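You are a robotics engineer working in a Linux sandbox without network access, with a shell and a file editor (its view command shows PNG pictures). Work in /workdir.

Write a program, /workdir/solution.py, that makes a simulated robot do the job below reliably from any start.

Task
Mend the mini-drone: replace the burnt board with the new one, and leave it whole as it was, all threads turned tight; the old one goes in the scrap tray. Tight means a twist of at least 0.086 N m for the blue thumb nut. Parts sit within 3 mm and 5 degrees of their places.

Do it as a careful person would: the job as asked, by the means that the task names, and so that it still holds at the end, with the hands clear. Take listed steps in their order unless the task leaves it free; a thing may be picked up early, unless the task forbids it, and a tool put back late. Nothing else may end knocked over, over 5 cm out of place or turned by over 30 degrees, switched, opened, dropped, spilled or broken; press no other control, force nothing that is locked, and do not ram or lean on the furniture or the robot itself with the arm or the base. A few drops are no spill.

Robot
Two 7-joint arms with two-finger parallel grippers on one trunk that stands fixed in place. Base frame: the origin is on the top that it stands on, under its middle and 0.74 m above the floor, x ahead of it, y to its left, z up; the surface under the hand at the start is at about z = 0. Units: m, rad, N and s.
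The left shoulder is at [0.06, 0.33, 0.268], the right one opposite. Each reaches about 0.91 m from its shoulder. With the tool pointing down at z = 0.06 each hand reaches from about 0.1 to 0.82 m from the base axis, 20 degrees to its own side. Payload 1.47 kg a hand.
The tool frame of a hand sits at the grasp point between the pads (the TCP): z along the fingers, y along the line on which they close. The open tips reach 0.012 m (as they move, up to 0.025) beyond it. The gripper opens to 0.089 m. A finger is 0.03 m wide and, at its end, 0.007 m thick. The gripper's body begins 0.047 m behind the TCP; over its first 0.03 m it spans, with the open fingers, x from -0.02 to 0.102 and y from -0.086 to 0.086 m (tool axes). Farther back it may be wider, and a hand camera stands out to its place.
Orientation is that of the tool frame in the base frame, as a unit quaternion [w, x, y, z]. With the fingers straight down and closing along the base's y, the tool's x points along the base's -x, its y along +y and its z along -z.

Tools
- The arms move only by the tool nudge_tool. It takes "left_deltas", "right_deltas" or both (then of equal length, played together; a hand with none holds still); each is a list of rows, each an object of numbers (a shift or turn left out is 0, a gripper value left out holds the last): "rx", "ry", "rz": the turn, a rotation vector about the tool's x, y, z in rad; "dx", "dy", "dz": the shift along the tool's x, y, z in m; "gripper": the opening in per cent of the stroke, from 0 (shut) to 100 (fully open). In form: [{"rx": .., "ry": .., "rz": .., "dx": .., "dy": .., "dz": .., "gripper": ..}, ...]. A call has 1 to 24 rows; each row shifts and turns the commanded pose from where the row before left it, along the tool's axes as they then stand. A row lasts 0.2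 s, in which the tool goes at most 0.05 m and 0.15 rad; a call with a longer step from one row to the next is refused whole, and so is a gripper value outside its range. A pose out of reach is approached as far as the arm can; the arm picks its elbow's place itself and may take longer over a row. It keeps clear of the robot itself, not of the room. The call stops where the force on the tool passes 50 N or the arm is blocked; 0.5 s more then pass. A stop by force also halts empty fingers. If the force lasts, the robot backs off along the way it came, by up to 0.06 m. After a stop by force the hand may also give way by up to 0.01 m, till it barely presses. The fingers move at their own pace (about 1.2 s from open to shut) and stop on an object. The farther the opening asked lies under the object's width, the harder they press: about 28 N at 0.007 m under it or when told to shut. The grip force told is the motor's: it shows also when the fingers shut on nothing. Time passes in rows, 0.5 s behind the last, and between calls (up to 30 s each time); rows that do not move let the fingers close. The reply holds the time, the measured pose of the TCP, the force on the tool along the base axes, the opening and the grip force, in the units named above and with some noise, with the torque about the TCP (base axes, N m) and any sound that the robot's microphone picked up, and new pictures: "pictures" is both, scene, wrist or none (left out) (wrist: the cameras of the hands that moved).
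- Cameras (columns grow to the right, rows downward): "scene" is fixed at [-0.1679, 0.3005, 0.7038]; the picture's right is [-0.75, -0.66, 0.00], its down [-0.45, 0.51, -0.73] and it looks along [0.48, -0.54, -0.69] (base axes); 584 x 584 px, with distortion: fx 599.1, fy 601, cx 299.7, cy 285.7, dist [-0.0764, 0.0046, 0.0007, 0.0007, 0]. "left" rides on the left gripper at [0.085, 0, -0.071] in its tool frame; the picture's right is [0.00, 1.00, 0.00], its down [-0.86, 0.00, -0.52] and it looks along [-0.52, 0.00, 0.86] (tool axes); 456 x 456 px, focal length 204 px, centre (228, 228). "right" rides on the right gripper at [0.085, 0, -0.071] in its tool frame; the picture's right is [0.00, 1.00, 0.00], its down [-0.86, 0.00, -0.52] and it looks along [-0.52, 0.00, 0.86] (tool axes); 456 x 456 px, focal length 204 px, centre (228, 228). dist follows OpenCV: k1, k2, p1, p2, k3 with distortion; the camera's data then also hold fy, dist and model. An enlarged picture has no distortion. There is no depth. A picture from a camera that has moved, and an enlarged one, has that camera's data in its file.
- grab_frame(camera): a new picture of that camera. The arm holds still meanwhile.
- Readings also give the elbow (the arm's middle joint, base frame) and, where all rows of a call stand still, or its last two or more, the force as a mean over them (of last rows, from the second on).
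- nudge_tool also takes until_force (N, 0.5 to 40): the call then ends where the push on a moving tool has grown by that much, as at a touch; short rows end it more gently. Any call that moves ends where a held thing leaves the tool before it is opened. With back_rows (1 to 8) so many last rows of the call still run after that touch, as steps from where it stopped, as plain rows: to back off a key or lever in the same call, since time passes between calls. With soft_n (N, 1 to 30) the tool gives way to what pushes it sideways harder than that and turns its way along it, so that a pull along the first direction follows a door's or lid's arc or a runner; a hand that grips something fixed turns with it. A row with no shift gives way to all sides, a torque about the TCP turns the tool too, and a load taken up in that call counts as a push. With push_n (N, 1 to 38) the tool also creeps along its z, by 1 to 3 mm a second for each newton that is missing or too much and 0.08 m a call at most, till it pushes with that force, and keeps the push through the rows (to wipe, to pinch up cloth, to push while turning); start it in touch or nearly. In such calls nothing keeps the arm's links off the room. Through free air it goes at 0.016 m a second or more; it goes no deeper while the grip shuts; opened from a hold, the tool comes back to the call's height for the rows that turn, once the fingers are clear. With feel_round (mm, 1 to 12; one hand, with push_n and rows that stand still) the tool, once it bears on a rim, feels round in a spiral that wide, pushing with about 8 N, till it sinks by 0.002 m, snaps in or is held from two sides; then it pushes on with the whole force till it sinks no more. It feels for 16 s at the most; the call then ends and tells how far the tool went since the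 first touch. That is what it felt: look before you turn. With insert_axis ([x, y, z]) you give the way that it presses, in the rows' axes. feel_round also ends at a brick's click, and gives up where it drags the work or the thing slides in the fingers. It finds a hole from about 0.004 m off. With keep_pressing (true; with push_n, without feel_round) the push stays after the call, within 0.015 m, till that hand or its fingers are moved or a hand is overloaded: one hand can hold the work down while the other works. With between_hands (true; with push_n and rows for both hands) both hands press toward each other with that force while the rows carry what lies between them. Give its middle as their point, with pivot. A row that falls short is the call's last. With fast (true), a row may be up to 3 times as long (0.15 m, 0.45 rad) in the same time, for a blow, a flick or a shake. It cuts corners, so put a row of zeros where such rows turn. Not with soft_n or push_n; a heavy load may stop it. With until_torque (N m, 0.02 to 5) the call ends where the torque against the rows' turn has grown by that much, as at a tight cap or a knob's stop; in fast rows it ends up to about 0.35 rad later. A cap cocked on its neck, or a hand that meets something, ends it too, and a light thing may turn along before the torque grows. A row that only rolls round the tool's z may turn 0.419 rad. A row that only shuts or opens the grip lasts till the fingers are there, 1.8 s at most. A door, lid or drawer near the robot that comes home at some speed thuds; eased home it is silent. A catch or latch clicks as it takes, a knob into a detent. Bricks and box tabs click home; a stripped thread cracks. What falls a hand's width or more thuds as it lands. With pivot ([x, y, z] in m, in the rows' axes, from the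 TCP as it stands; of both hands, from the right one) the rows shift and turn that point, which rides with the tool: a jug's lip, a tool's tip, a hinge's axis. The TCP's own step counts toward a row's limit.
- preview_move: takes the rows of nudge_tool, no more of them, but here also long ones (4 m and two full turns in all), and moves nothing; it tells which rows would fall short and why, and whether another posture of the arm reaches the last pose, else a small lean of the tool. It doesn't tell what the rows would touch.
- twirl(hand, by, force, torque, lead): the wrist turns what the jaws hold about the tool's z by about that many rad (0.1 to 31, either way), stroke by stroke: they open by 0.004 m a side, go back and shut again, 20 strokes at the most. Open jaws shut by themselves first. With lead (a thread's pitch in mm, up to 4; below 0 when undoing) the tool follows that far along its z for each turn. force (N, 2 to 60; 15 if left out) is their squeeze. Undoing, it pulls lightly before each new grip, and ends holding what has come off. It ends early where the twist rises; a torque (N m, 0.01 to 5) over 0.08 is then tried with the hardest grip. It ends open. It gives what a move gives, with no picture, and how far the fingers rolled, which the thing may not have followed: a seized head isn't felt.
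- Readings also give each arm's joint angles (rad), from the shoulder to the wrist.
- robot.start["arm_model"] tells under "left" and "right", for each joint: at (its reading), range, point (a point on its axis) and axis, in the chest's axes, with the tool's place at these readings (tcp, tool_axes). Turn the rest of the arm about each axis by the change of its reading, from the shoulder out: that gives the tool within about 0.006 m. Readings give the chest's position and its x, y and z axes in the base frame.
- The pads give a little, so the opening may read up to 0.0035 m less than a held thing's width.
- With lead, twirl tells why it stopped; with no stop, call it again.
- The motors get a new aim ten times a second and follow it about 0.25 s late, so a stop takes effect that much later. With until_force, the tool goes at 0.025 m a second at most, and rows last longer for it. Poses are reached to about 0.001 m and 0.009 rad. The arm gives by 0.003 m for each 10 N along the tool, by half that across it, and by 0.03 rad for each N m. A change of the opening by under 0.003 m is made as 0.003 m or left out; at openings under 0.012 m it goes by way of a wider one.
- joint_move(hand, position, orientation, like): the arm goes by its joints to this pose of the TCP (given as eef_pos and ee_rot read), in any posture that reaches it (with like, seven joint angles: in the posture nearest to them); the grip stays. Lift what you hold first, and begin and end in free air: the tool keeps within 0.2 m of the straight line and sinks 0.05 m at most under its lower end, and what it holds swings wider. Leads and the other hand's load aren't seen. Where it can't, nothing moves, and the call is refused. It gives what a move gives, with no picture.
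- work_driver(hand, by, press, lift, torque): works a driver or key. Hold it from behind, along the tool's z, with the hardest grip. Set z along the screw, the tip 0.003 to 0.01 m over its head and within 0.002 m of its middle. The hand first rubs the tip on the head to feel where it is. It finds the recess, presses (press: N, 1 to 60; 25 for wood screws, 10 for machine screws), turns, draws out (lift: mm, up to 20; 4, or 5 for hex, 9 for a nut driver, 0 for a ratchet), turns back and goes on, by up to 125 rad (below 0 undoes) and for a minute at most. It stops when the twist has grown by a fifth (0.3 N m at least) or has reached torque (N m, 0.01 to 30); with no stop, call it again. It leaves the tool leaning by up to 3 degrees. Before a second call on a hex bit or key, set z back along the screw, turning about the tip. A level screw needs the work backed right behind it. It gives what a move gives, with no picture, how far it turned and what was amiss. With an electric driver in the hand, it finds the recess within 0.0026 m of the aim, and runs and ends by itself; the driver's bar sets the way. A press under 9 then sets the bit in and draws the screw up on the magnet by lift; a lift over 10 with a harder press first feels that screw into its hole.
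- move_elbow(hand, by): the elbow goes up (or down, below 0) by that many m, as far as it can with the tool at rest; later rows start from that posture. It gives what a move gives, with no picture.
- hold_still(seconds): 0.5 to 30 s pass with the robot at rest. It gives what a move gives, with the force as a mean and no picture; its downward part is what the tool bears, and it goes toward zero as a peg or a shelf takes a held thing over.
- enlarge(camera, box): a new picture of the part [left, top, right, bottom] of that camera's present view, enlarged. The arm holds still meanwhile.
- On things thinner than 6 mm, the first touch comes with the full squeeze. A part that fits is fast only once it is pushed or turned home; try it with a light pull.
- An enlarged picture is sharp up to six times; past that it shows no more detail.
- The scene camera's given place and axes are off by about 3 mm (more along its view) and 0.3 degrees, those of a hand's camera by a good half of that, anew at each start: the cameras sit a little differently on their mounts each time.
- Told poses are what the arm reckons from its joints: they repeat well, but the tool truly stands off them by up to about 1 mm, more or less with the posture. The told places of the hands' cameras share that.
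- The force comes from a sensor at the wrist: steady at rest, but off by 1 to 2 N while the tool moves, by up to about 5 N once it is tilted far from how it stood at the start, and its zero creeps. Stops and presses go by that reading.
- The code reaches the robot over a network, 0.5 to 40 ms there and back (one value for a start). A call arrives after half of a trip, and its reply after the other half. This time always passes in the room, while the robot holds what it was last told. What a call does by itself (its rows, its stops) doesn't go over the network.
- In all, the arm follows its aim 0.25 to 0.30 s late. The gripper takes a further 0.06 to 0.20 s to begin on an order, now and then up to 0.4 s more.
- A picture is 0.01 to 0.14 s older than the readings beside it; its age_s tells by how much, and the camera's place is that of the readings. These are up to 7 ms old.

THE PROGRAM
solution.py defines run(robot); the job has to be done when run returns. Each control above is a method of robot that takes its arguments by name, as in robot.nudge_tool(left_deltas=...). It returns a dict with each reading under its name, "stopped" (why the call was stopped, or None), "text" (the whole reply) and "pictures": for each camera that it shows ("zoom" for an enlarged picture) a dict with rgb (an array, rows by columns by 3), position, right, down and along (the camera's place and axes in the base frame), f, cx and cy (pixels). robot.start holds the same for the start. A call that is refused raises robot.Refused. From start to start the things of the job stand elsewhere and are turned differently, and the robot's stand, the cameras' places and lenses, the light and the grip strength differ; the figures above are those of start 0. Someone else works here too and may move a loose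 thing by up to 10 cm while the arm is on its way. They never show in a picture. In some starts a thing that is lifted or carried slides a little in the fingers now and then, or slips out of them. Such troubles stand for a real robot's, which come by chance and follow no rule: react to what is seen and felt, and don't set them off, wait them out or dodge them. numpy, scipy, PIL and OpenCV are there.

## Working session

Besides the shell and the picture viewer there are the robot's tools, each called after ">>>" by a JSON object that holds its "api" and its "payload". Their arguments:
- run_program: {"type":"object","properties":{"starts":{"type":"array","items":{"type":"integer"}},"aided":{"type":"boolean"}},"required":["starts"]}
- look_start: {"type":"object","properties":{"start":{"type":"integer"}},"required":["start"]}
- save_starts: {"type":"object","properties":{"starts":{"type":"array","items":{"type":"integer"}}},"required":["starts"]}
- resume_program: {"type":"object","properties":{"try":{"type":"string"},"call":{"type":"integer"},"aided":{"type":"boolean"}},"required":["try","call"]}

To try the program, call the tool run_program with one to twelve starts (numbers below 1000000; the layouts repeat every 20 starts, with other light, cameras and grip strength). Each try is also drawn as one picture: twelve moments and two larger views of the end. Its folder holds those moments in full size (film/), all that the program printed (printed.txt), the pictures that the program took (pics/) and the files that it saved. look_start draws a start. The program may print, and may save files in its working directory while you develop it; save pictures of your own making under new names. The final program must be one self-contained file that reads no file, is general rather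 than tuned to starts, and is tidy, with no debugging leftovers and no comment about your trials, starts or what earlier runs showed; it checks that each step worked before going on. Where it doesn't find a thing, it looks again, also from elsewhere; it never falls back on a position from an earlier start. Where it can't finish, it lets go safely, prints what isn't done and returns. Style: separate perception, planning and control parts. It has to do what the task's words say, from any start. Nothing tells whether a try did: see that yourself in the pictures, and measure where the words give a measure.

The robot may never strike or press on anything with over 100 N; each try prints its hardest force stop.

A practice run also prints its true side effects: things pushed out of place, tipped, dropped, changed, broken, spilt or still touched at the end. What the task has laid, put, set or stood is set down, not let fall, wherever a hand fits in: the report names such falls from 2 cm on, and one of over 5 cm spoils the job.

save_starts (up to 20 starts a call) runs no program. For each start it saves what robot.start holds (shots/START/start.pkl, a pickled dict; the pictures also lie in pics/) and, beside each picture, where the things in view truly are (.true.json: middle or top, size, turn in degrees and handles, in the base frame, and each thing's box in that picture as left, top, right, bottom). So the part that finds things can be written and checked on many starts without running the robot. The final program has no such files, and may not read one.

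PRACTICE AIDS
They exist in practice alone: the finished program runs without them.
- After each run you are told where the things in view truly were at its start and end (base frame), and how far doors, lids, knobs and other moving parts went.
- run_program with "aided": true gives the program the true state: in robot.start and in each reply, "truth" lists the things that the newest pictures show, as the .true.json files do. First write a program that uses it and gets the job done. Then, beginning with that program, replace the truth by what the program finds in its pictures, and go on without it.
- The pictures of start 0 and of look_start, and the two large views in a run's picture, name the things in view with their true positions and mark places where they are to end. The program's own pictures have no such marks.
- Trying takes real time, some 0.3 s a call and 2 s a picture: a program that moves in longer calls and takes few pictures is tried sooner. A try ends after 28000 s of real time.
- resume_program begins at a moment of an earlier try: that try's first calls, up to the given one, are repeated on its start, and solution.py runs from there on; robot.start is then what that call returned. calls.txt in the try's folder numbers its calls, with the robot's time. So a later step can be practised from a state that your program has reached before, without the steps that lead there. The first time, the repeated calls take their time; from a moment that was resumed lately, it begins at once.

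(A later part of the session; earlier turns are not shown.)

```bash
cd /workdir; cat src/20_fit.py src/30_table.py
```

```text
# ======================================================================================
# Perception: pictures and edge fits
# ======================================================================================

class View:
    """A picture with its camera.

    mount corrects the told camera in its own axes.
    """

    def __init__(self, picture, mount=np.zeros(6)):
        self.rgb = np.asarray(picture["rgb"], np.float32)
        axes = np.array([picture["right"], picture["down"], picture["along"]], float).T
        self.told = pose(picture["position"], Rotation.from_matrix(axes).as_matrix())
        self.focal = np.array([picture["f"], picture.get("fy", picture["f"])])
        self.centre = np.array([picture["cx"], picture["cy"]]) - 0.5
        self.bend = picture.get("dist", (0, 0))[:2]
        self.mixed = cv2.GaussianBlur(self.rgb @ MIXES.T, (0, 0), 1.0)
        self.correct(mount)
        self.open = np.ones(self.rgb.shape[:2], np.uint8)

    def hide(self, boxes):
        """Leave out what lies behind these boxes, each given by its corners."""
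        for corners in boxes:
            cv2.fillConvexPoly(self.open, cv2.convexHull(self.project(corners).clip(-1e4, 1e4).astype(np.int32)), 0)

    def correct(self, mount):
        self.mount = np.array(mount, float)
        self.camera = self.told @ pose(mount[:3], turn(mount[3:]))
        self.eye = self.camera[:3, 3]

    def project(self, points):
        local = (points - self.eye) @ self.camera[:3, :3]
        flat = local[..., :2] / np.maximum(local[..., 2:], 1e-3)
        spread = np.minimum((flat ** 2).sum(-1, keepdims=True), 1.0)
        return flat * (1 + self.bend[0] * spread + self.bend[1] * spread ** 2) * self.focal + self.centre

    def grain_at(self, point):
        """Metres a pixel at that point."""
        return float((point - self.eye) @ self.camera[:3, 2] / self.focal[0])

    def shows(self, pixels):
        last = np.array(self.rgb.shape[1::-1]) - 1
        cells = np.round(pixels).clip(0, last).astype(int)
        return np.all((pixels > 1) & (pixels < last - 1), axis=-1) & (self.open[cells[..., 1], cells[..., 0]] > 0)


def find_edges(view, model, frame, reach):
    """Look across each model edge, up to reach metres to either side, for the picture's edge.

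    Gives the samples in view, their normals in the picture, where along the normal
    the edge lies, and whether one was found.
    """
    points, tangents, mixes = model.edges_from(carry(inverse(frame), view.eye))
    pixels = view.project(carry(frame, points))
    shown = view.shows(pixels)
    points, tangents, mixes, pixels = points[shown], tangents[shown], mixes[shown], pixels[shown]
    if len(points) == 0:
        return points, pixels, np.zeros(0), np.zeros(0, bool)
    along = view.project(carry(frame, points + 1e-4 * tangents)) - pixels
    along /= np.linalg.norm(along, axis=1, keepdims=True) + 1e-12
    outward = np.c_[-along[:, 1], along[:, 0]]
    span = max(2.0, reach / view.grain_at(frame[:3, 3]))
    offsets = np.arange(-np.ceil(span) - 2, np.ceil(span) + 2.1, 0.5)
    grid = (pixels[:, None] + offsets[None, :, None] * outward[:, None]).astype(np.float32)
    rows = np.arange(len(points))
    profile = cv2.remap(view.mixed, grid[..., 0], grid[..., 1], cv2.INTER_LINEAR,
                        borderMode=cv2.BORDER_REPLICATE)[rows, :, mixes]
    fall, offsets = profile[:, :-4] - profile[:, 4:], offsets[2:-2]
    peak = (fall[:, 1:-1] >= fall[:, :-2]) & (fall[:, 1:-1] > fall[:, 2:])
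    best = 1 + np.argmax(peak * fall[:, 1:-1] * np.exp(-0.5 * (offsets[1:-1] / span) ** 2), axis=1)
    before, top, after = fall[rows, best - 1], fall[rows, best], fall[rows, best + 1]
    found = peak[rows, best - 1] & (top > 4)
    for mix in set(mixes):
        found[mixes == mix] &= top[mixes == mix] > 0.2 * np.percentile(top[mixes == mix], 80)
    offset = offsets[best] + 0.25 * (after - before) / np.maximum(2 * top - before - after, 1e-6) * found
    return points, outward, (pixels * outward).sum(1) + offset, found


def edge_misses(view, frame, edges):
    """How far, in metres, the found edges lie from the model's."""
    points, outward, where, _ = edges
    return (where - (view.project(carry(frame, points)) * outward).sum(1)) * view.grain_at(frame[:3, 3])


def support(views, model, frame):
    """The share of the model's edges that the pictures bear out."""
    hits = []
    for view in views:
        edges = find_edges(view, model, frame, 0.8 * MM)
        near = max(0.25 * MM, 0.7 * view.grain_at(frame[:3, 3]))
        hits.append(edges[3] & (np.abs(edge_misses(view, frame, edges)) < near))
    hits = np.concatenate(hits)
    return hits.sum() / max(len(hits), 30)


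# How far a fit may stray from its guess: along x, y and z, and turning about them.
FREE = np.array([0.02, 0.02, 0.01, 0.5, 0.5, 0.5])
LYING = np.array([0.02, 0.02, 0.003, 2e-4, 2e-4, 0.5])
AT_HEIGHT = np.array([0.02, 0.02, 2e-5, 2e-4, 2e-4, 0.5])
IN_JAWS = np.array([0.002, 0.0005, 0.005, 0.002, 0.1, 0.005])      # in the tool's axes
MOUNT_SLACK = np.array([0.002, 0.002, 0.002, 0.003, 0.003, 0.003])


def fit(views, model, guess, slack=FREE, reach=2.5 * MM, axes=np.eye(3), with_mount=False):
    """Move the model from its guess till its edges lie on those in the pictures.

    With with_mount the hand camera's mount is corrected too. Gives the pose and its support.
    """
    def apply(values):
        if with_mount:
            for view in views:
                view.correct(values[6:])
        return pivot @ pose(values[:3], turn(values[3:6])) @ inverse(pivot) @ guess

    def misses(values):
        frame = apply(values)
        return np.concatenate([edge_misses(view, frame, found)[found[3]] for view, found in zip(views, edges)])

    pivot = pose(carry(guess, [0, 0, model.size[2] / 2]), axes)
    values = np.r_[np.zeros(6), views[0].mount] if with_mount else np.zeros(6)
    slack = np.r_[slack, MOUNT_SLACK] if with_mount else slack
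    for span in np.geomspace(reach, 0.5 * MM, 7):
        edges = [find_edges(view, model, apply(values), span) for view in views]
        if sum(found[3].sum() for found in edges) < 12:
            return apply(values), 0.0
        for _ in range(3):
            miss = misses(values)
            slope = np.array([misses(values + step) - miss for step in 1e-6 * np.eye(len(values))]).T / 1e-6
            weight = 1 / (1 + (miss / (0.3 * span)) ** 2) ** 2 / (0.6 * span) ** 2
            values = values - np.linalg.solve(slope.T @ (weight[:, None] * slope) + np.diag(slack ** -2.0),
                                              slope.T @ (weight * miss) + values / slack ** 2)
    frame = apply(values)
    return frame, support(views, model, frame)


# ======================================================================================
# Perception: the table from above
# ======================================================================================

class Grid:
    """Square cells on a level plane; columns run along the base's x and rows along its y."""

    def __init__(self, x0, x1, y0, y1, grain):
        self.corner, self.grain = np.array([x0, y0]), grain
        self.x, self.y = np.meshgrid(np.arange(x0, x1, grain), np.arange(y0, y1, grain))

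    def place(self, cell):
        return self.corner + np.asarray(cell) * self.grain

    def read(self, layer, points):
        cells = np.round((np.asarray(points)[..., :2] - self.corner) / self.grain).astype(int)
        return layer[cells[..., 1].clip(0, layer.shape[0] - 1), cells[..., 0].clip(0, layer.shape[1] - 1)]

    def near(self, point, radius):
        return np.hypot(self.x - point[0], self.y - point[1]) < radius

    def under(self, frame, half_x, half_y):
        along, dx, dy = heading(yaw_of(frame)), self.x - frame[0, 3], self.y - frame[1, 3]
        return (np.abs(dx * along[0] + dy * along[1]) < half_x) & (np.abs(dy * along[0] - dx * along[1]) < half_y)

    def brush(self, width):
        return cv2.getStructuringElement(cv2.MORPH_ELLIPSE, (2 * round(width / self.grain / 2) + 1,) * 2)

    def depth_in(self, mask):
        return cv2.distanceTransform(mask.astype(np.uint8), cv2.DIST_L2, 5) * self.grain

    def flatten(self, view, z):
        """The picture laid onto the plane at height z, and the cells that it shows."""
        pixels = view.project(np.stack([self.x, self.y, np.full_like(self.x, z)], -1)).astype(np.float32)
        shrink = self.grain / view.grain_at(np.array([self.x.mean(), self.y.mean(), z]))
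        rgb = cv2.GaussianBlur(view.rgb, (0, 0), 0.4 * shrink) if shrink > 1.5 else view.rgb
        rgb = cv2.remap(rgb, pixels[..., 0], pixels[..., 1], cv2.INTER_LINEAR, borderMode=cv2.BORDER_REPLICATE)
        return rgb, view.shows(pixels)


TABLE = Grid(0.0, 0.58, -0.50, 0.28, 1.5 * MM)


def patch(point, half, grain=0.6 * MM):
    return Grid(point[0] - half, point[0] + half, point[1] - half, point[1] + half, grain)


def coloured(rgb, name):
    red, green, blue = np.moveaxis(rgb + 3, -1, 0)
    if name == "teal":
        return (green > 1.7 * red) & (blue > 0.75 * green) & (blue < 1.3 * green) & (green > 30)
    if name == "blue":
        glaring = (blue > 235) & (blue > 1.3 * red) & (blue > 1.05 * green)
        return (blue > 1.45 * green) & (blue > 2 * red) & (blue > 45) | glaring
    if name == "green":
        return (green > 1.35 * red) & (green > 1.15 * blue) & (green > 20)
    if name == "red":
        return (red > 1.9 * green) & (blue < 1.25 * green) & (red > 40)
    if name == "pink":
        return (red > 1.25 * green) & (red < 2.1 * green) & (blue > 1.03 * green) & (green > 45)
    return (red > 1.5 * green) & (green > 1.25 * blue) & (red > 28)         # scorched brown


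def blobs(grid, view, z, colour, least, most, gaps=0.005):
    """Patches of that colour and area on the plane z, as level poses with x along their length."""
    rgb, shown = grid.flatten(view, z)
    mask = (coloured(cv2.GaussianBlur(rgb, (0, 0), 0.7), colour) & shown).astype(np.uint8)
    mask = cv2.morphologyEx(mask, cv2.MORPH_CLOSE, grid.brush(gaps))
    found = []
    for outline in cv2.findContours(mask, cv2.RETR_EXTERNAL, cv2.CHAIN_APPROX_NONE)[0]:
        area = (cv2.contourArea(cv2.convexHull(outline)) + len(outline) / 2) * grid.grain ** 2
        if least < area < most:
            middle, (wide, high), angle = cv2.minAreaRect(outline)
            score = 1 - abs(np.log(area / np.sqrt(least * most))) / np.log(most / least)
            found.append((score, level([*grid.place(middle), z], np.radians(angle + 90 * (high > wide)))))
    return sorted(found, key=lambda item: -item[0])


def likenesses(grid, view, z, model, where, step, count, full_turn=2 * np.pi):
    """The places on the plane z that look most like the model's painting, with their scores."""
    rgb, shown = grid.flatten(view, z)
    best, best_yaw = np.full(shown.shape, -1.0), np.zeros(shown.shape)
    for yaw in np.arange(0, full_turn - 1e-6, step):
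        painting, mask = model.picture(yaw, grid.grain)
        mean = (painting * mask[..., None]).sum((0, 1)) / mask.sum()
        pattern = (painting - mean) * mask[..., None]
        agree = sum(cv2.filter2D(rgb[..., c], -1, pattern[..., c]) for c in range(3))
        spread = cv2.filter2D((rgb ** 2).sum(-1), -1, mask) - (cv2.filter2D(rgb, -1, mask) ** 2).sum(-1) / mask.sum()
        score = agree / np.sqrt((pattern ** 2).sum() * (np.maximum(spread, 0) + 150 * mask.sum()))
        best_yaw[score > best] = yaw
        best = np.maximum(best, score)
    best[~(shown & where)] = -1
    found = []
    for _ in range(count):
        row, column = np.unravel_index(np.argmax(best), best.shape)
        place = grid.place((column, row))
        found.append((best[row, column], level([*place, z], best_yaw[row, column])))
        best[grid.near(place, 0.6 * model.size[0])] = -1
    return found


def sightings(grid, view, model, z, where=True):
    """Where a part that stands at height z may be, best first, as (score, pose)."""
    coarse = grid.grain > 1 * MM
    if model is CANOPY:
        found = blobs(grid, view, z + 0.01, "teal", 0.0022, 0.0075)
    elif model is NUT:
        found = blobs(grid, view, z + 0.007, "blue", 0.00009, 0.0006, gaps=0.003)
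    elif model is DRONE:
        found = likenesses(grid, view, z + 0.028, model, where, np.radians(7.5), 2, np.pi)
    elif model is BOARD:
        found = likenesses(grid, view, z + 0.007, model, where, np.radians(15 if coarse else 10), 4 if coarse else 2)
        if coarse:
            found += blobs(grid, view, z + 0.005, "green", 0.00025, 0.0025, gaps=0.015)
    else:
        found = likenesses(grid, view, z, model, where, np.radians(6), 1)
    where = np.broadcast_to(where, grid.x.shape)
    return [(score, level([*frame[:2, 3], z], yaw_of(frame))) for score, frame in found
            if score > 0.3 and grid.read(where, frame[:2, 3])]


def agreed(per_view, gap=0.02):
    """Sightings of several views merged; those that several views share come first."""
    merged = []
    for score, frame in sorted(sum(per_view, []), key=lambda item: -item[0]):
        same = [item for item in merged if flat_gap(item[1][:2, 3], frame[:2, 3]) < gap]
        if same:
            same[0][0] += score
        else:
            merged.append([score, frame])
    return sorted(merged, key=lambda item: -item[0])


def regions_with(mask, seeds):
    """The connected regions of the mask that hold any of the seed cells."""
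    labels = cv2.connectedComponents(mask.astype(np.uint8))[1]
    return mask & np.isin(labels, labels[seeds & mask])


def bare_table(views, drone):
    """The cells that show plain table in every view that has them; blank paper farther off is left out."""
    seen, taken = np.zeros((2,) + TABLE.x.shape, bool)
    for view in views:
        rgb, shown = TABLE.flatten(view, 0.0)
        rgb = cv2.GaussianBlur(rgb, (0, 0), 0.8) + 5
        light = rgb.mean(-1)
        tint = rgb / light[..., None]
        middle = shown & (TABLE.x < 0.4)
        if middle.sum() < 1000:
            continue
        stained = np.abs(tint - np.median(tint[middle], axis=0)).max(-1) > 0.11
        dark = light < 0.45 * np.median(light[middle])
        marked = np.abs(light / cv2.GaussianBlur(light, (0, 0), 2.5) - 1) > 0.055
        seen |= shown
        taken |= shown & (stained | dark | marked)
    taken = cv2.morphologyEx(taken.astype(np.uint8), cv2.MORPH_CLOSE, TABLE.brush(0.02))
    count, labels, stats, _ = cv2.connectedComponentsWithStats(taken)
    specks = stats[:, cv2.CC_STAT_AREA] * TABLE.grain ** 2 < 3e-5
    plain = (seen & ((taken == 0) | specks[labels])).astype(np.uint8)
    plain[[0, -1]] = plain[:, [0, -1]] = 0
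    return regions_with(cv2.morphologyEx(plain, cv2.MORPH_OPEN, TABLE.brush(0.02)) > 0, TABLE.x < drone[0, 3] + 0.1)


def scorched_area(view, board):
    """Square metres of brown burn marks on a board."""
    grid = patch(board[:2, 3], 0.02, 0.3 * MM)
    rgb, shown = grid.flatten(view, board[2, 3] + 0.007)
    brown = coloured(cv2.GaussianBlur(rgb, (0, 0), 1.0), "brown") & shown & grid.under(board, 0.013, 0.015)
    return cv2.morphologyEx(brown.astype(np.uint8), cv2.MORPH_OPEN, grid.brush(1.2 * MM)).sum() * grid.grain ** 2


def on_plane(view, frame, z):
    """The pose moved along the line of sight to the height z."""
    sight = view.eye - frame[:3, 3]
    return shifted(frame, sight * (z - frame[2, 3]) / sight[2])


def fit_in_depth(views, model, start, slack):
    """Fit a part whose height and tilt are open, from starts along the first camera's line of sight."""
    tilts = [(0, 0)] + [(0.2 * x, 0.2 * y) for x, y in rectangle(-1, 1, -1, 1) if slack is FREE]
    best = start, 0.0
    for (about_x, about_y), rise in itertools.product(tilts, (0, 0.006, -0.006)):
        guess = on_plane(views[0], start, start[2, 3] + rise) @ pose(axes=turn([about_x, about_y, 0]))
        best = max(best, fit(views, model, guess, slack), key=lambda item: item[1])
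        if not 0.12 < best[1] < 0.72:
            break
    frame, share = best
    return (frame, share) if tilt_of(frame) > 0.05 else (level(frame[:3, 3], yaw_of(frame)), share)


def fit_loose_nut(views, start, grounds):
    """Fit a nut that may stand, be upside down, lean or lie on its side, at one of the heights in grounds."""
    def worth(found):
        frame, share = found
        underside = carry(frame, half)[2] - (NUT.size[2] if abs(frame[2, 2]) > 0.9 else NUT.size[0]) / 2
        return share + 0.015 * frame[2, 2] - 25 * min(np.abs(grounds - underside).min(), 0.004)

    half = NUT.size * [0, 0, 0.5]
    stances = [([0, 0, 0], LYING), ([np.pi, 0, 0], LYING)]
    stances += [(lean * heading(k * np.pi / 4), FREE) for lean in (np.pi / 4, np.pi / 2) for k in range(8)]
    return max((fit(views, NUT, start @ pose(half, turn(lean)) @ pose(-half), slack) for lean, slack in stances), key=worth)


def recognise(views, part, guess, slack, grounds=None):
    """The part's pose in close pictures of the place where it was guessed to be, or None.

    A part that lies loose may be at any of the heights in grounds.
    """
    model, planes = part.model, [guess[2, 3]]
    for z in () if grounds is None else grounds:
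        planes += [z] * int(np.abs(np.subtract(planes, z)).min() > 0.006)
    best = None, 0.55
    for centre in (on_plane(views[0], guess, z)[:3, 3] for z in planes if views):
        reach = 0.02 if model is NUT and grounds is None else 0.035 + 0.6 * model.size[0]
        seen = agreed([sightings(patch(centre, reach), view, model, centre[2]) for view in views[:2]], gap=0.003)
        starts = [start for _, start in sorted(seen, key=lambda item: flat_gap(item[1][:2, 3], centre) - 0.1 * item[0])]
        for start in starts + [level(centre, yaw_of(guess))]:
            if model is CANOPY:
                start = start if np.cos(yaw_of(start) - yaw_of(guess)) > 0 else start @ HALF_TURN
                start = fit(views[:1], CANOPY_SHELL, start, AT_HEIGHT, reach=6 * MM)[0]
            if model is NUT and grounds is not None:
                frame, share = fit_loose_nut(views, start, grounds)
            else:
                frame, share = fit_in_depth(views, model, fit(views[:1], model, start, AT_HEIGHT)[0], slack)
            if share > best[1] and (part.burnt is None or part.burnt == (scorched_area(views[0], frame) > 2e-5)):
                best = frame, share
                break
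        if best[1] > 0.7:
            break
    return best[0]


def mount_from(views, frames):
    """The part's true place and the shift of the camera that explain where views at several yaws saw it."""
    yaws = [turn([0, 0, yaw_of(view.told)]) for view in views]
    terms = np.vstack([np.c_[np.eye(2), -yaw[:2, :2]] for yaw in yaws])
    x, y, across, along = np.linalg.lstsq(terms, np.ravel([frame[:2, 3] for frame in frames]), rcond=None)[0]
    return np.array([x, y]), np.r_[views[0].told[:3, :3].T @ yaws[0] @ [across, along, 0], 0, 0, 0]
```

```bash
cd /workdir; cat src/40_plan.py
```

```text
# ======================================================================================
# Planning
# ======================================================================================

MAST = np.array([0.0, 0.0])
LEFT_SHOULDER = np.array([0.06, 0.33])
RIGHT_SHOULDER = np.array([0.06, -0.33])
OPEN_AIR = np.array([0.32, 0.0])        # well clear of all three
CRUISE = 0.135            # height of the TCP at which hand and load pass over the work
REACH = 0.69              # from the shoulder, with the fingers pointing down
STROKE = 0.089
FINGER_HALF_WIDTH, FINGER_THICKNESS = 0.015, 0.007
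STEADYING_GAP, STEADYING_LEAN = 0.04, 0.65      # of the right hand while it holds the drone down
MOST_PITCH = 1.1          # with the camera up, before the wrist comes too near the table
WRIST_SWEEP = 2.6         # to either side, in screwing strokes
CAMERA_BACK = box([0.102], (-0.03, 0.03), (-0.08, -0.047))
HAND_BODY = np.vstack([box(np.linspace(-0.02, 0.035, 3), np.linspace(-0.075, 0.075, 7), [-0.047]),
                       box(np.linspace(0.055, 0.102, 3), np.linspace(-0.03, 0.03, 3), [-0.047]),
                       *[np.c_[disc(0, 0, 0.05, 8), np.full(8, z)] for z in (-0.08, -0.13, -0.18, -0.23)]])
WRIST_CAP = box((-0.05, 0, 0.05), (-0.05, 0, 0.05), [-0.09])


def tip_reach(opening):
    """How far the fingertips reach beyond the TCP."""
    return np.interp(opening, [0, 0.016, 0.034, 0.045, 0.06, 0.089], [0.0243, 0.0251, 0.0246, 0.0235, 0.0209, 0.0123])


def easy_yaw(place):
    """The yaw of the tool at which the wrist's last joint stands in the middle of its range."""
    return np.pi + np.arctan2(place[1] - LEFT_SHOULDER[1], place[0] - LEFT_SHOULDER[0])


def wrist_angle(frame):
    return wrap(tool_yaw(frame) - easy_yaw(frame[:3, 3]))


def rows_along(poses, stride=0.03, swing=0.145):
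    """The rows that take the tool through the poses without winding the wrist past its ends."""
    rows = []
    for start, end in zip(poses, poses[1:]):
        yaws = [easy_yaw(frame[:3, 3]) + wrist_angle(frame) for frame in (start, end)]
        leans = [turn([0, 0, -yaw]) @ frame[:3, :3] for yaw, frame in zip(yaws, (start, end))]
        lean, way = turn_vector(leans[0].T @ leans[1]), end[:3, 3] - start[:3, 3]
        count = int(max(np.linalg.norm(way) / stride, (abs(yaws[1] - yaws[0]) + np.linalg.norm(lean)) / swing)) + 1
        steps = [pose(start[:3, 3] + s * way, turn([0, 0, np.interp(s, [0, 1], yaws)]) @ leans[0] @ turn(s * lean))
                 for s in np.linspace(0, 1, count + 1)]
        for step in (inverse(a) @ b for a, b in zip(steps, steps[1:])):
            rows.append(dict(zip(("dx", "dy", "dz", "rx", "ry", "rz"), map(float, (*step[:3, 3], *turn_vector(step))))))
    return rows


def route(start, goal):
    """Poses from start to goal: up, across where the hand is free to turn, and down."""
    def way_out(frame):
        above = raised(frame, max(0.0, CRUISE - frame[2, 3]))
        clear = above.copy()
        for column in (MAST, RIGHT_SHOULDER):
            clear[:2, 3] = column + (clear[:2, 3] - column) * max(1.0, 0.19 / flat_gap(clear[:2, 3], column))
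        return [frame, above, clear]

    turning = np.linalg.norm(turn_vector(inverse(start) @ goal))
    if flat_gap(start[:2, 3], goal[:2, 3]) < 0.07 and turning < 0.35:
        top = max(start[2, 3], goal[2, 3])
        poses = [start, raised(start, top - start[2, 3]), raised(goal, top - goal[2, 3]), goal]
    else:
        poses = way_out(start) + way_out(goal)[::-1]
    return [start] + [a for a, b in zip(poses[1:], poses) if not np.allclose(a, b, atol=1e-3) and a is not goal] + [goal]


class Layout:
    """What a survey shows of the table: the tray, the pad, bare cells, and how high the rest may stand."""

    def __init__(self, views, drone):
        self.tray = self.pad = None
        self.renew(views)
        self.bare = bare_table(views, drone)
        known = TABLE.under(drone, 0.115, 0.115)
        for frame, half in ((self.pad, 0.057), (self.tray, 0.065)):
            if frame is not None:
                known |= TABLE.under(frame, half, half)
        bulky = cv2.morphologyEx((~self.bare & ~known).astype(np.uint8), cv2.MORPH_OPEN, TABLE.brush(0.065)) > 0
        far_edge = (TABLE.x > TABLE.x.max() - 0.01) & (np.abs(TABLE.y - drone[1, 3]) < 0.1)
        leaflet = np.cumsum(regions_with(bulky, far_edge) & (TABLE.x > drone[0, 3]), axis=1) > 0
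        self.bare &= ~leaflet
        self.depth = TABLE.depth_in(bulky | leaflet)
        slope = np.maximum(self.depth, np.cumsum(leaflet, axis=1) * TABLE.grain)      # the leaflet rises from its foot
        self.bulk = (bulky | leaflet) * np.clip(0.035 + 1.3 * slope, np.where(leaflet & (TABLE.y < 0.1), 0, 0.09), 0.27)
        self.furnish(drone, [])

    def renew(self, views):
        trays = agreed([blobs(TABLE, view, 0.012, "red", 0.006, 0.02) for view in views])
        pads = agreed([blobs(TABLE, view, PAD_HEIGHT, "pink", 0.004, 0.011) for view in views])
        self.tray = trays[0][1] if trays else self.tray
        self.pad = pads[0][1] if pads else self.pad

    def furnish(self, drone, parts):
        """Work out the heights, and the room on the bare table, with the drone and these parts in their places."""
        blocks = [(TABLE.near(duct, DUCT_RADIUS + 0.003), DUCT_HEIGHT) for duct in carry(drone, DUCTS)]
        blocks.append((TABLE.under(drone, 0.046, 0.024), PLATE_Z))
        blocks += [(TABLE.near(stud, 0.005), PLATE_Z + STUD_HEIGHT) for stud in carry(drone, STUDS)]
        for part in parts:
            size = np.full(3, part.width) if part.toppled else part.model.size
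            blocks.append((TABLE.under(level(part.middle, yaw_of(part.pose)), *size[:2] / 2), part.middle[2] + size[2] / 2))
        if self.pad is not None:
            blocks.append((TABLE.under(self.pad, 0.045, 0.045), PAD_HEIGHT))
        if self.tray is not None:
            whole = TABLE.under(self.tray, 0.053, 0.053)
            blocks += [(whole, TRAY_FLOOR), (whole & ~TABLE.under(self.tray, 0.044, 0.044), TRAY.size[2])]
        self.things = np.max([cells * height for cells, height in blocks], axis=0)
        self.heights = np.maximum(self.things, self.bulk)
        self.free = self.bare & ~TABLE.near(drone[:2, 3], 0.11) & (TABLE.depth_in(self.things == 0) > 0.008)
        return self

    def grounds_near(self, point, radius):
        """The heights of what a thing may lie on there."""
        return np.unique(np.r_[0.0, self.things[TABLE.near(point, radius)]].round(3))

    def settled(self, frame):
        """The pose of a part that lies flat, set onto the table, the pad or the tray's floor if it is about that high."""
        grounds = self.grounds_near(frame[:2, 3], 0.01)
        drop = min(frame[2, 3] - grounds[grounds < 0.01], key=abs)
        return raised(frame, -drop) if tilt_of(frame) < 0.01 and abs(drop) < 0.004 else frame

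    def crowding(self, points):
        """How deep, in metres, these points of an arm may dip into what stands around."""
        dips = np.maximum(TABLE.read(self.heights, points) + 0.01 - points[:, 2], 0)
        return float(dips.sum() / 30 + dips.max() / 6)


def wrist_underside(frame):
    """Points under the left arm's wrist, which stands off the tool's axis toward the shoulder."""
    axis = frame[:3, 2]
    offset = np.cross(axis, np.cross(heading(easy_yaw(frame[:3, 3])), axis))
    return frame[:3, 3] - 0.247 * axis + 0.076 * offset / np.linalg.norm(offset) + WRIST_CAP


def awkwardness(frame, layout):
    """A cost for a pose of the tool: crowding, nearness to the robot's columns, an arm or a wrist near its ends."""
    body = carry(frame, HAND_BODY)
    crowding = layout.crowding(body) + 3 * layout.crowding(wrist_underside(frame))
    columns = sum(max(0.0, room - np.linalg.norm(body[:, :2] - column, axis=1).min())
                  for column, room in ((MAST, 0.1), (RIGHT_SHOULDER, 0.125)))
    wrist = abs(wrist_angle(frame))
    stretch = max(0.0, flat_gap(carry(frame, [0, 0, -0.25]), LEFT_SHOULDER) - REACH)
    return 150 * crowding + 25 * columns + 30 * stretch + 0.05 * wrist + 20 * max(0.0, wrist - 2.7)


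def by_cost(options):
    """The options of these (cost, option) pairs, cheapest first, without those that would surely hit something."""
    return [option for cost, option in sorted(options, key=lambda item: item[0]) if cost < 8]


def lookouts(point, yaw, layout):
    """Pairs of tool poses whose camera looks down on the point from two sides, best first."""
    options = []
    for swing, (cost, leads) in itertools.product(np.arange(-3, 5) * np.pi / 4,
                                                  ((0, (0.06, 0)), (0.6, (0, -0.055)), (1.2, (-0.05, -0.1)))):
        pair = [tool_pose(point + lead * heading(yaw + swing) + [0, 0, 0.11], yaw + swing) for lead in leads]
        options.append((cost + 0.15 * abs(swing) + max(awkwardness(frame, layout) for frame in pair), pair))
    return by_cost(options)


def fingertips(part):
    """Points on the ends of the fingers, from shut on the part to open around it."""
    sides = np.outer([1, -1], np.linspace(part.width / 2, part.opening / 2 + FINGER_THICKNESS, 3)).ravel()
    return box(np.linspace(-FINGER_HALF_WIDTH, FINGER_HALF_WIDTH, 7), sides, [tip_reach(part.width)])


def footing(part, grip):
    """The table's pose in the tool frame when the load stands on it; a toppled nut is tipped up as far as it can be."""
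    if part.model is not NUT or grip[2, 2] < -0.8:
        return grip
    axes = (FINGERS_DOWN @ turn([0, min(np.arccos(-grip[2, 2]), MOST_PITCH), 0])).T
    middle = carry(grip, [0, 0, part.model.size[2] / 2])
    return pose(middle - axes[:, 2] * max(part.width / 2, ((middle - fingertips(part)) @ axes[:, 2]).max()), axes)


def parking_poses(part, foot, yaw, layout, near, shunned):
    """Tool poses that stand the held part on bare table where it can be taken again, best first.

    They keep away from the (place, radius) pairs in shunned.
    """
    half_x, half_y, _ = part.model.size / 2
    retakes = [plain_grasp(part, np.eye(4), quarter) for quarter in (0, 2)]
    footprint = np.vstack([box(np.linspace(-half_x, half_x, 9), np.linspace(-half_y, half_y, 5), [0]),
                           carry(inverse(foot), fingertips(part)), carry(retakes[0], fingertips(part))])
    free = np.all([layout.free] + [~TABLE.near(*circle) for circle in shunned], axis=0)
    usable = (free & (TABLE.y > -0.4) & TABLE.near(LEFT_SHOULDER, REACH) & ~TABLE.near(LEFT_SHOULDER, 0.24)
              & ~TABLE.near(MAST, 0.14) & ~TABLE.near(RIGHT_SHOULDER, 0.18))[::7, ::7]
    spots = np.c_[TABLE.x[::7, ::7][usable], TABLE.y[::7, ::7][usable], np.zeros(usable.sum())]
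    room, options = TABLE.depth_in(free), []
    for swing in np.arange(-5, 7) * np.pi / 6:
        stand = level([0, 0, 0], yaw + swing - tool_yaw(inverse(foot)))
        margins = TABLE.read(room, spots[:, None] + carry(stand, footprint)).min(1)
        for spot, margin in zip(spots[margins > 0.004], margins[margins > 0.004]):
            tool = shifted(stand @ inverse(foot), spot)
            cost = 0.1 * abs(swing) + 4 * flat_gap(spot, near) + 50 * max(0.0, 0.015 - margin)
            cost += 8 * max(0.0, 0.2 - flat_gap(spot, MAST)) + 3 * max(0.0, flat_gap(spot, LEFT_SHOULDER) - 0.55)
            again = min(awkwardness(shifted(stand @ retake, spot), layout) for retake in retakes)
            options.append((cost + 3 * max(awkwardness(tool, layout), again), tool))
    return by_cost(options)


def tray_poses(tray, grip, layout):
    """Tool poses that lay the held board on the tray's floor, the fingers clear of its rim."""
    options = []
    for quarter, along, across, pitch in itertools.product(range(4), (0, 0.02, -0.02), (0, 0.01, -0.01), (0, 0.25, -0.25)):
        square = level([*tray[:2, 3], TRAY_FLOOR], yaw_of(tray) + quarter * np.pi / 2)
        tool = square @ pose([along, across, 0.017 * abs(pitch)], turn([0, pitch, 0])) @ inverse(grip)
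        options.append((10 * abs(along) + 30 * abs(across) + 3 * abs(pitch) + awkwardness(tool, layout), tool))
    return by_cost(options)


def steadying_poses(drone, layout, used):
    """Poses of the right tool with both fingertips on a duct's rim, leaning away from the nuts.

    Those on the right arm's side of the drone, and away from the poses used before, come first.
    """
    studs = carry(drone, STUDS)
    chord = np.sqrt(DUCT_RADIUS ** 2 - (STEADYING_GAP / 2 + FINGER_THICKNESS / 2) ** 2)
    options = []
    for duct, toward in itertools.product(carry(drone, DUCTS), np.radians(np.arange(-130, 41, 10))):
        axes = turn([0, 0, toward + np.pi]) @ turn([0, -STEADYING_LEAN, 0]) @ FINGERS_DOWN
        touch = np.array([*duct[:2], DUCT_HEIGHT]) + chord * heading(toward)
        tool = pose(touch - axes @ [FINGER_HALF_WIDTH, 0, tip_reach(STEADYING_GAP)], axes)
        wrist = carry(tool, [0, 0, -0.25])
        near_nuts = 0.1 - ((touch - studs) @ heading(toward)).min()
        folded = max(0.0, 0.29 - flat_gap(wrist, RIGHT_SHOULDER)) + max(0.0, RIGHT_SHOULDER[1] - 0.05 - wrist[1])
        cost = 300 * layout.crowding(carry(tool, HAND_BODY)) + 30 * near_nuts + 20 * (folded + max(0.0, touch[1] - drone[1, 3]))
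        options.append((cost + sum(flat_gap(tool[:2, 3], old[:2, 3]) < 0.03 for old in used), tool))
    return by_cost(options)


def plain_grasp(part, frame, quarter=0):
    """The tool square over the part, its fingertips a little above the part's underside."""
    return frame @ tool_pose([0, 0, part.tip_height + tip_reach(part.width)], quarter * np.pi / 2)


def mounted_grasps(part, layout):
    """Tool poses that take a part off the drone, best first."""
    tools = [plain_grasp(part, part.pose, quarter) for quarter in (part.quarters if part.model is NUT else (0, 2))]
    return by_cost([(awkwardness(tool, layout), tool) for tool in tools])


def screwing_grasp(nut, wrist):
    return plain_grasp(nut, level(nut.pose[:3, 3], easy_yaw(nut.pose[:3, 3]) + wrist))


def free_sweep(nut, other):
    """The widest range of wrist angles round a nut in which the camera passes clear of the other tool's wrist."""
    def clear(wrist):
        corners = carry(inverse(other) @ screwing_grasp(nut, wrist), CAMERA_BACK)
        corners[:, 2] = np.maximum(corners[:, 2] + 0.077, 0)
        return np.linalg.norm(corners, axis=1).min() > 0.058

    runs = [list(run) for free, run in itertools.groupby(np.linspace(-WRIST_SWEEP, WRIST_SWEEP, 53), clear) if free]
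    widest = max(runs, key=len)
    return widest[0], widest[-1]


def bite(part, tool, frame):
    """How much of the part's two sides the fingers would hold."""
    half, top = part.model.size[1] / 2, part.model.size[2]
    rim = carry(inverse(tool) @ frame, box(np.linspace(-half, half, 9), np.linspace(-half, half, 9), [top]))
    sides = [rim[(sign * rim[:, 1] > 0.6 * half) & (np.abs(rim[:, 0]) < FINGER_HALF_WIDTH)] for sign in (1, -1)]
    return min(np.clip(tip_reach(part.width) - side[:, 2], 0, top).mean() if len(side) else 0.0 for side in sides)


def off_the_ground(tool, part, layout):
    """The tool drawn back till its fingertips are clear of all that lies under them."""
    points = carry(tool, fingertips(part))
    return tool @ pose([0, 0, max(0.0, (TABLE.read(layout.things, points) + 0.0015 - points[:, 2]).max()) / tool[2, 2]])


def grasps(part, layout):
    """Tool poses that take a loose part, best first. A nut may be taken by one corner of the fingers."""
    frame, tip = part.pose, tip_reach(part.width)
    upright = level(frame[:3, 3], yaw_of(frame))
    tilt = turn_vector(frame[:3, :3] @ upright[:3, :3].T)
    stances = [(0, pitch) for pitch in (0, 0.3, -0.3, 0.5, -0.5)] + [(0.01, 0), (-0.01, 0)] * (part.model is NUT)
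    options = []
    for quarter, follow, (along, pitch) in itertools.product(part.quarters, (1, 0.5, 0) if tilt_of(frame) else (1,), stances):
        axes = turn(follow * tilt) @ plain_grasp(part, upright, quarter)[:3, :3] @ turn([0, pitch, 0])
        tool = off_the_ground(pose(carry(frame, [0, 0, part.tip_height]) + axes @ [along, 0, -tip], axes), part, layout)
        cost = 1.5 * (part.model is BOARD and quarter % 2) + 2 * abs(pitch) + 70 * abs(along) + 0.3 * (1 - follow)
        options.append((cost + 600 * max(0.0, 0.0055 - bite(part, tool, frame)) + awkwardness(tool, layout), tool))
    return by_cost(options)


def righting_grasps(nut, layout):
    """Tool poses that take a toppled nut by the corner of the fingers that will be lowest, best first.

    It comes up in one go if its top faces the camera; any other hold only moves it on.
    """
    top = nut.pose[:3, 2]
    on_side = top[2] > -0.7
    options = []
    for swing, along in itertools.product((0, 0.3, -0.3, np.pi) if on_side else np.arange(24) * np.pi / 12, (0.007, 0.011)):
        tool = tool_pose(nut.middle + [0, 0, tip_reach(nut.width) - 0.006], np.arctan2(-top[1], -top[0]) + swing)
        clear = off_the_ground(tool @ pose([along, 0, 0]), nut, layout)
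        options.append((on_side * abs(swing) + 50 * along + 600 * (clear - tool)[2, 3] + awkwardness(clear, layout), clear))
    return by_cost(options)


def held_as(part, tool):
    """The part's pose in the tool frame once the jaws have centred and squared it."""
    grip = inverse(tool) @ part.pose
    axis = grip[:3, np.argmax(np.abs(grip[1, :2]))]
    if part.model is NUT:
        axis = np.cross(grip[:3, 2], np.cross([0, 1, 0], grip[:3, 2]))
        side = axis / np.linalg.norm(axis)
        grip[:3, :2] = np.c_[np.cross(side, grip[:3, 2]), side]
        axis = side
    middle = carry(grip, [0, 0, part.model.size[2] / 2]) * [1, 0, 1]
    axes = turn(np.cross(axis, [0, np.sign(axis[1]), 0])) @ grip[:3, :3]
    return pose(middle - axes[:, 2] * part.model.size[2] / 2, axes)
```

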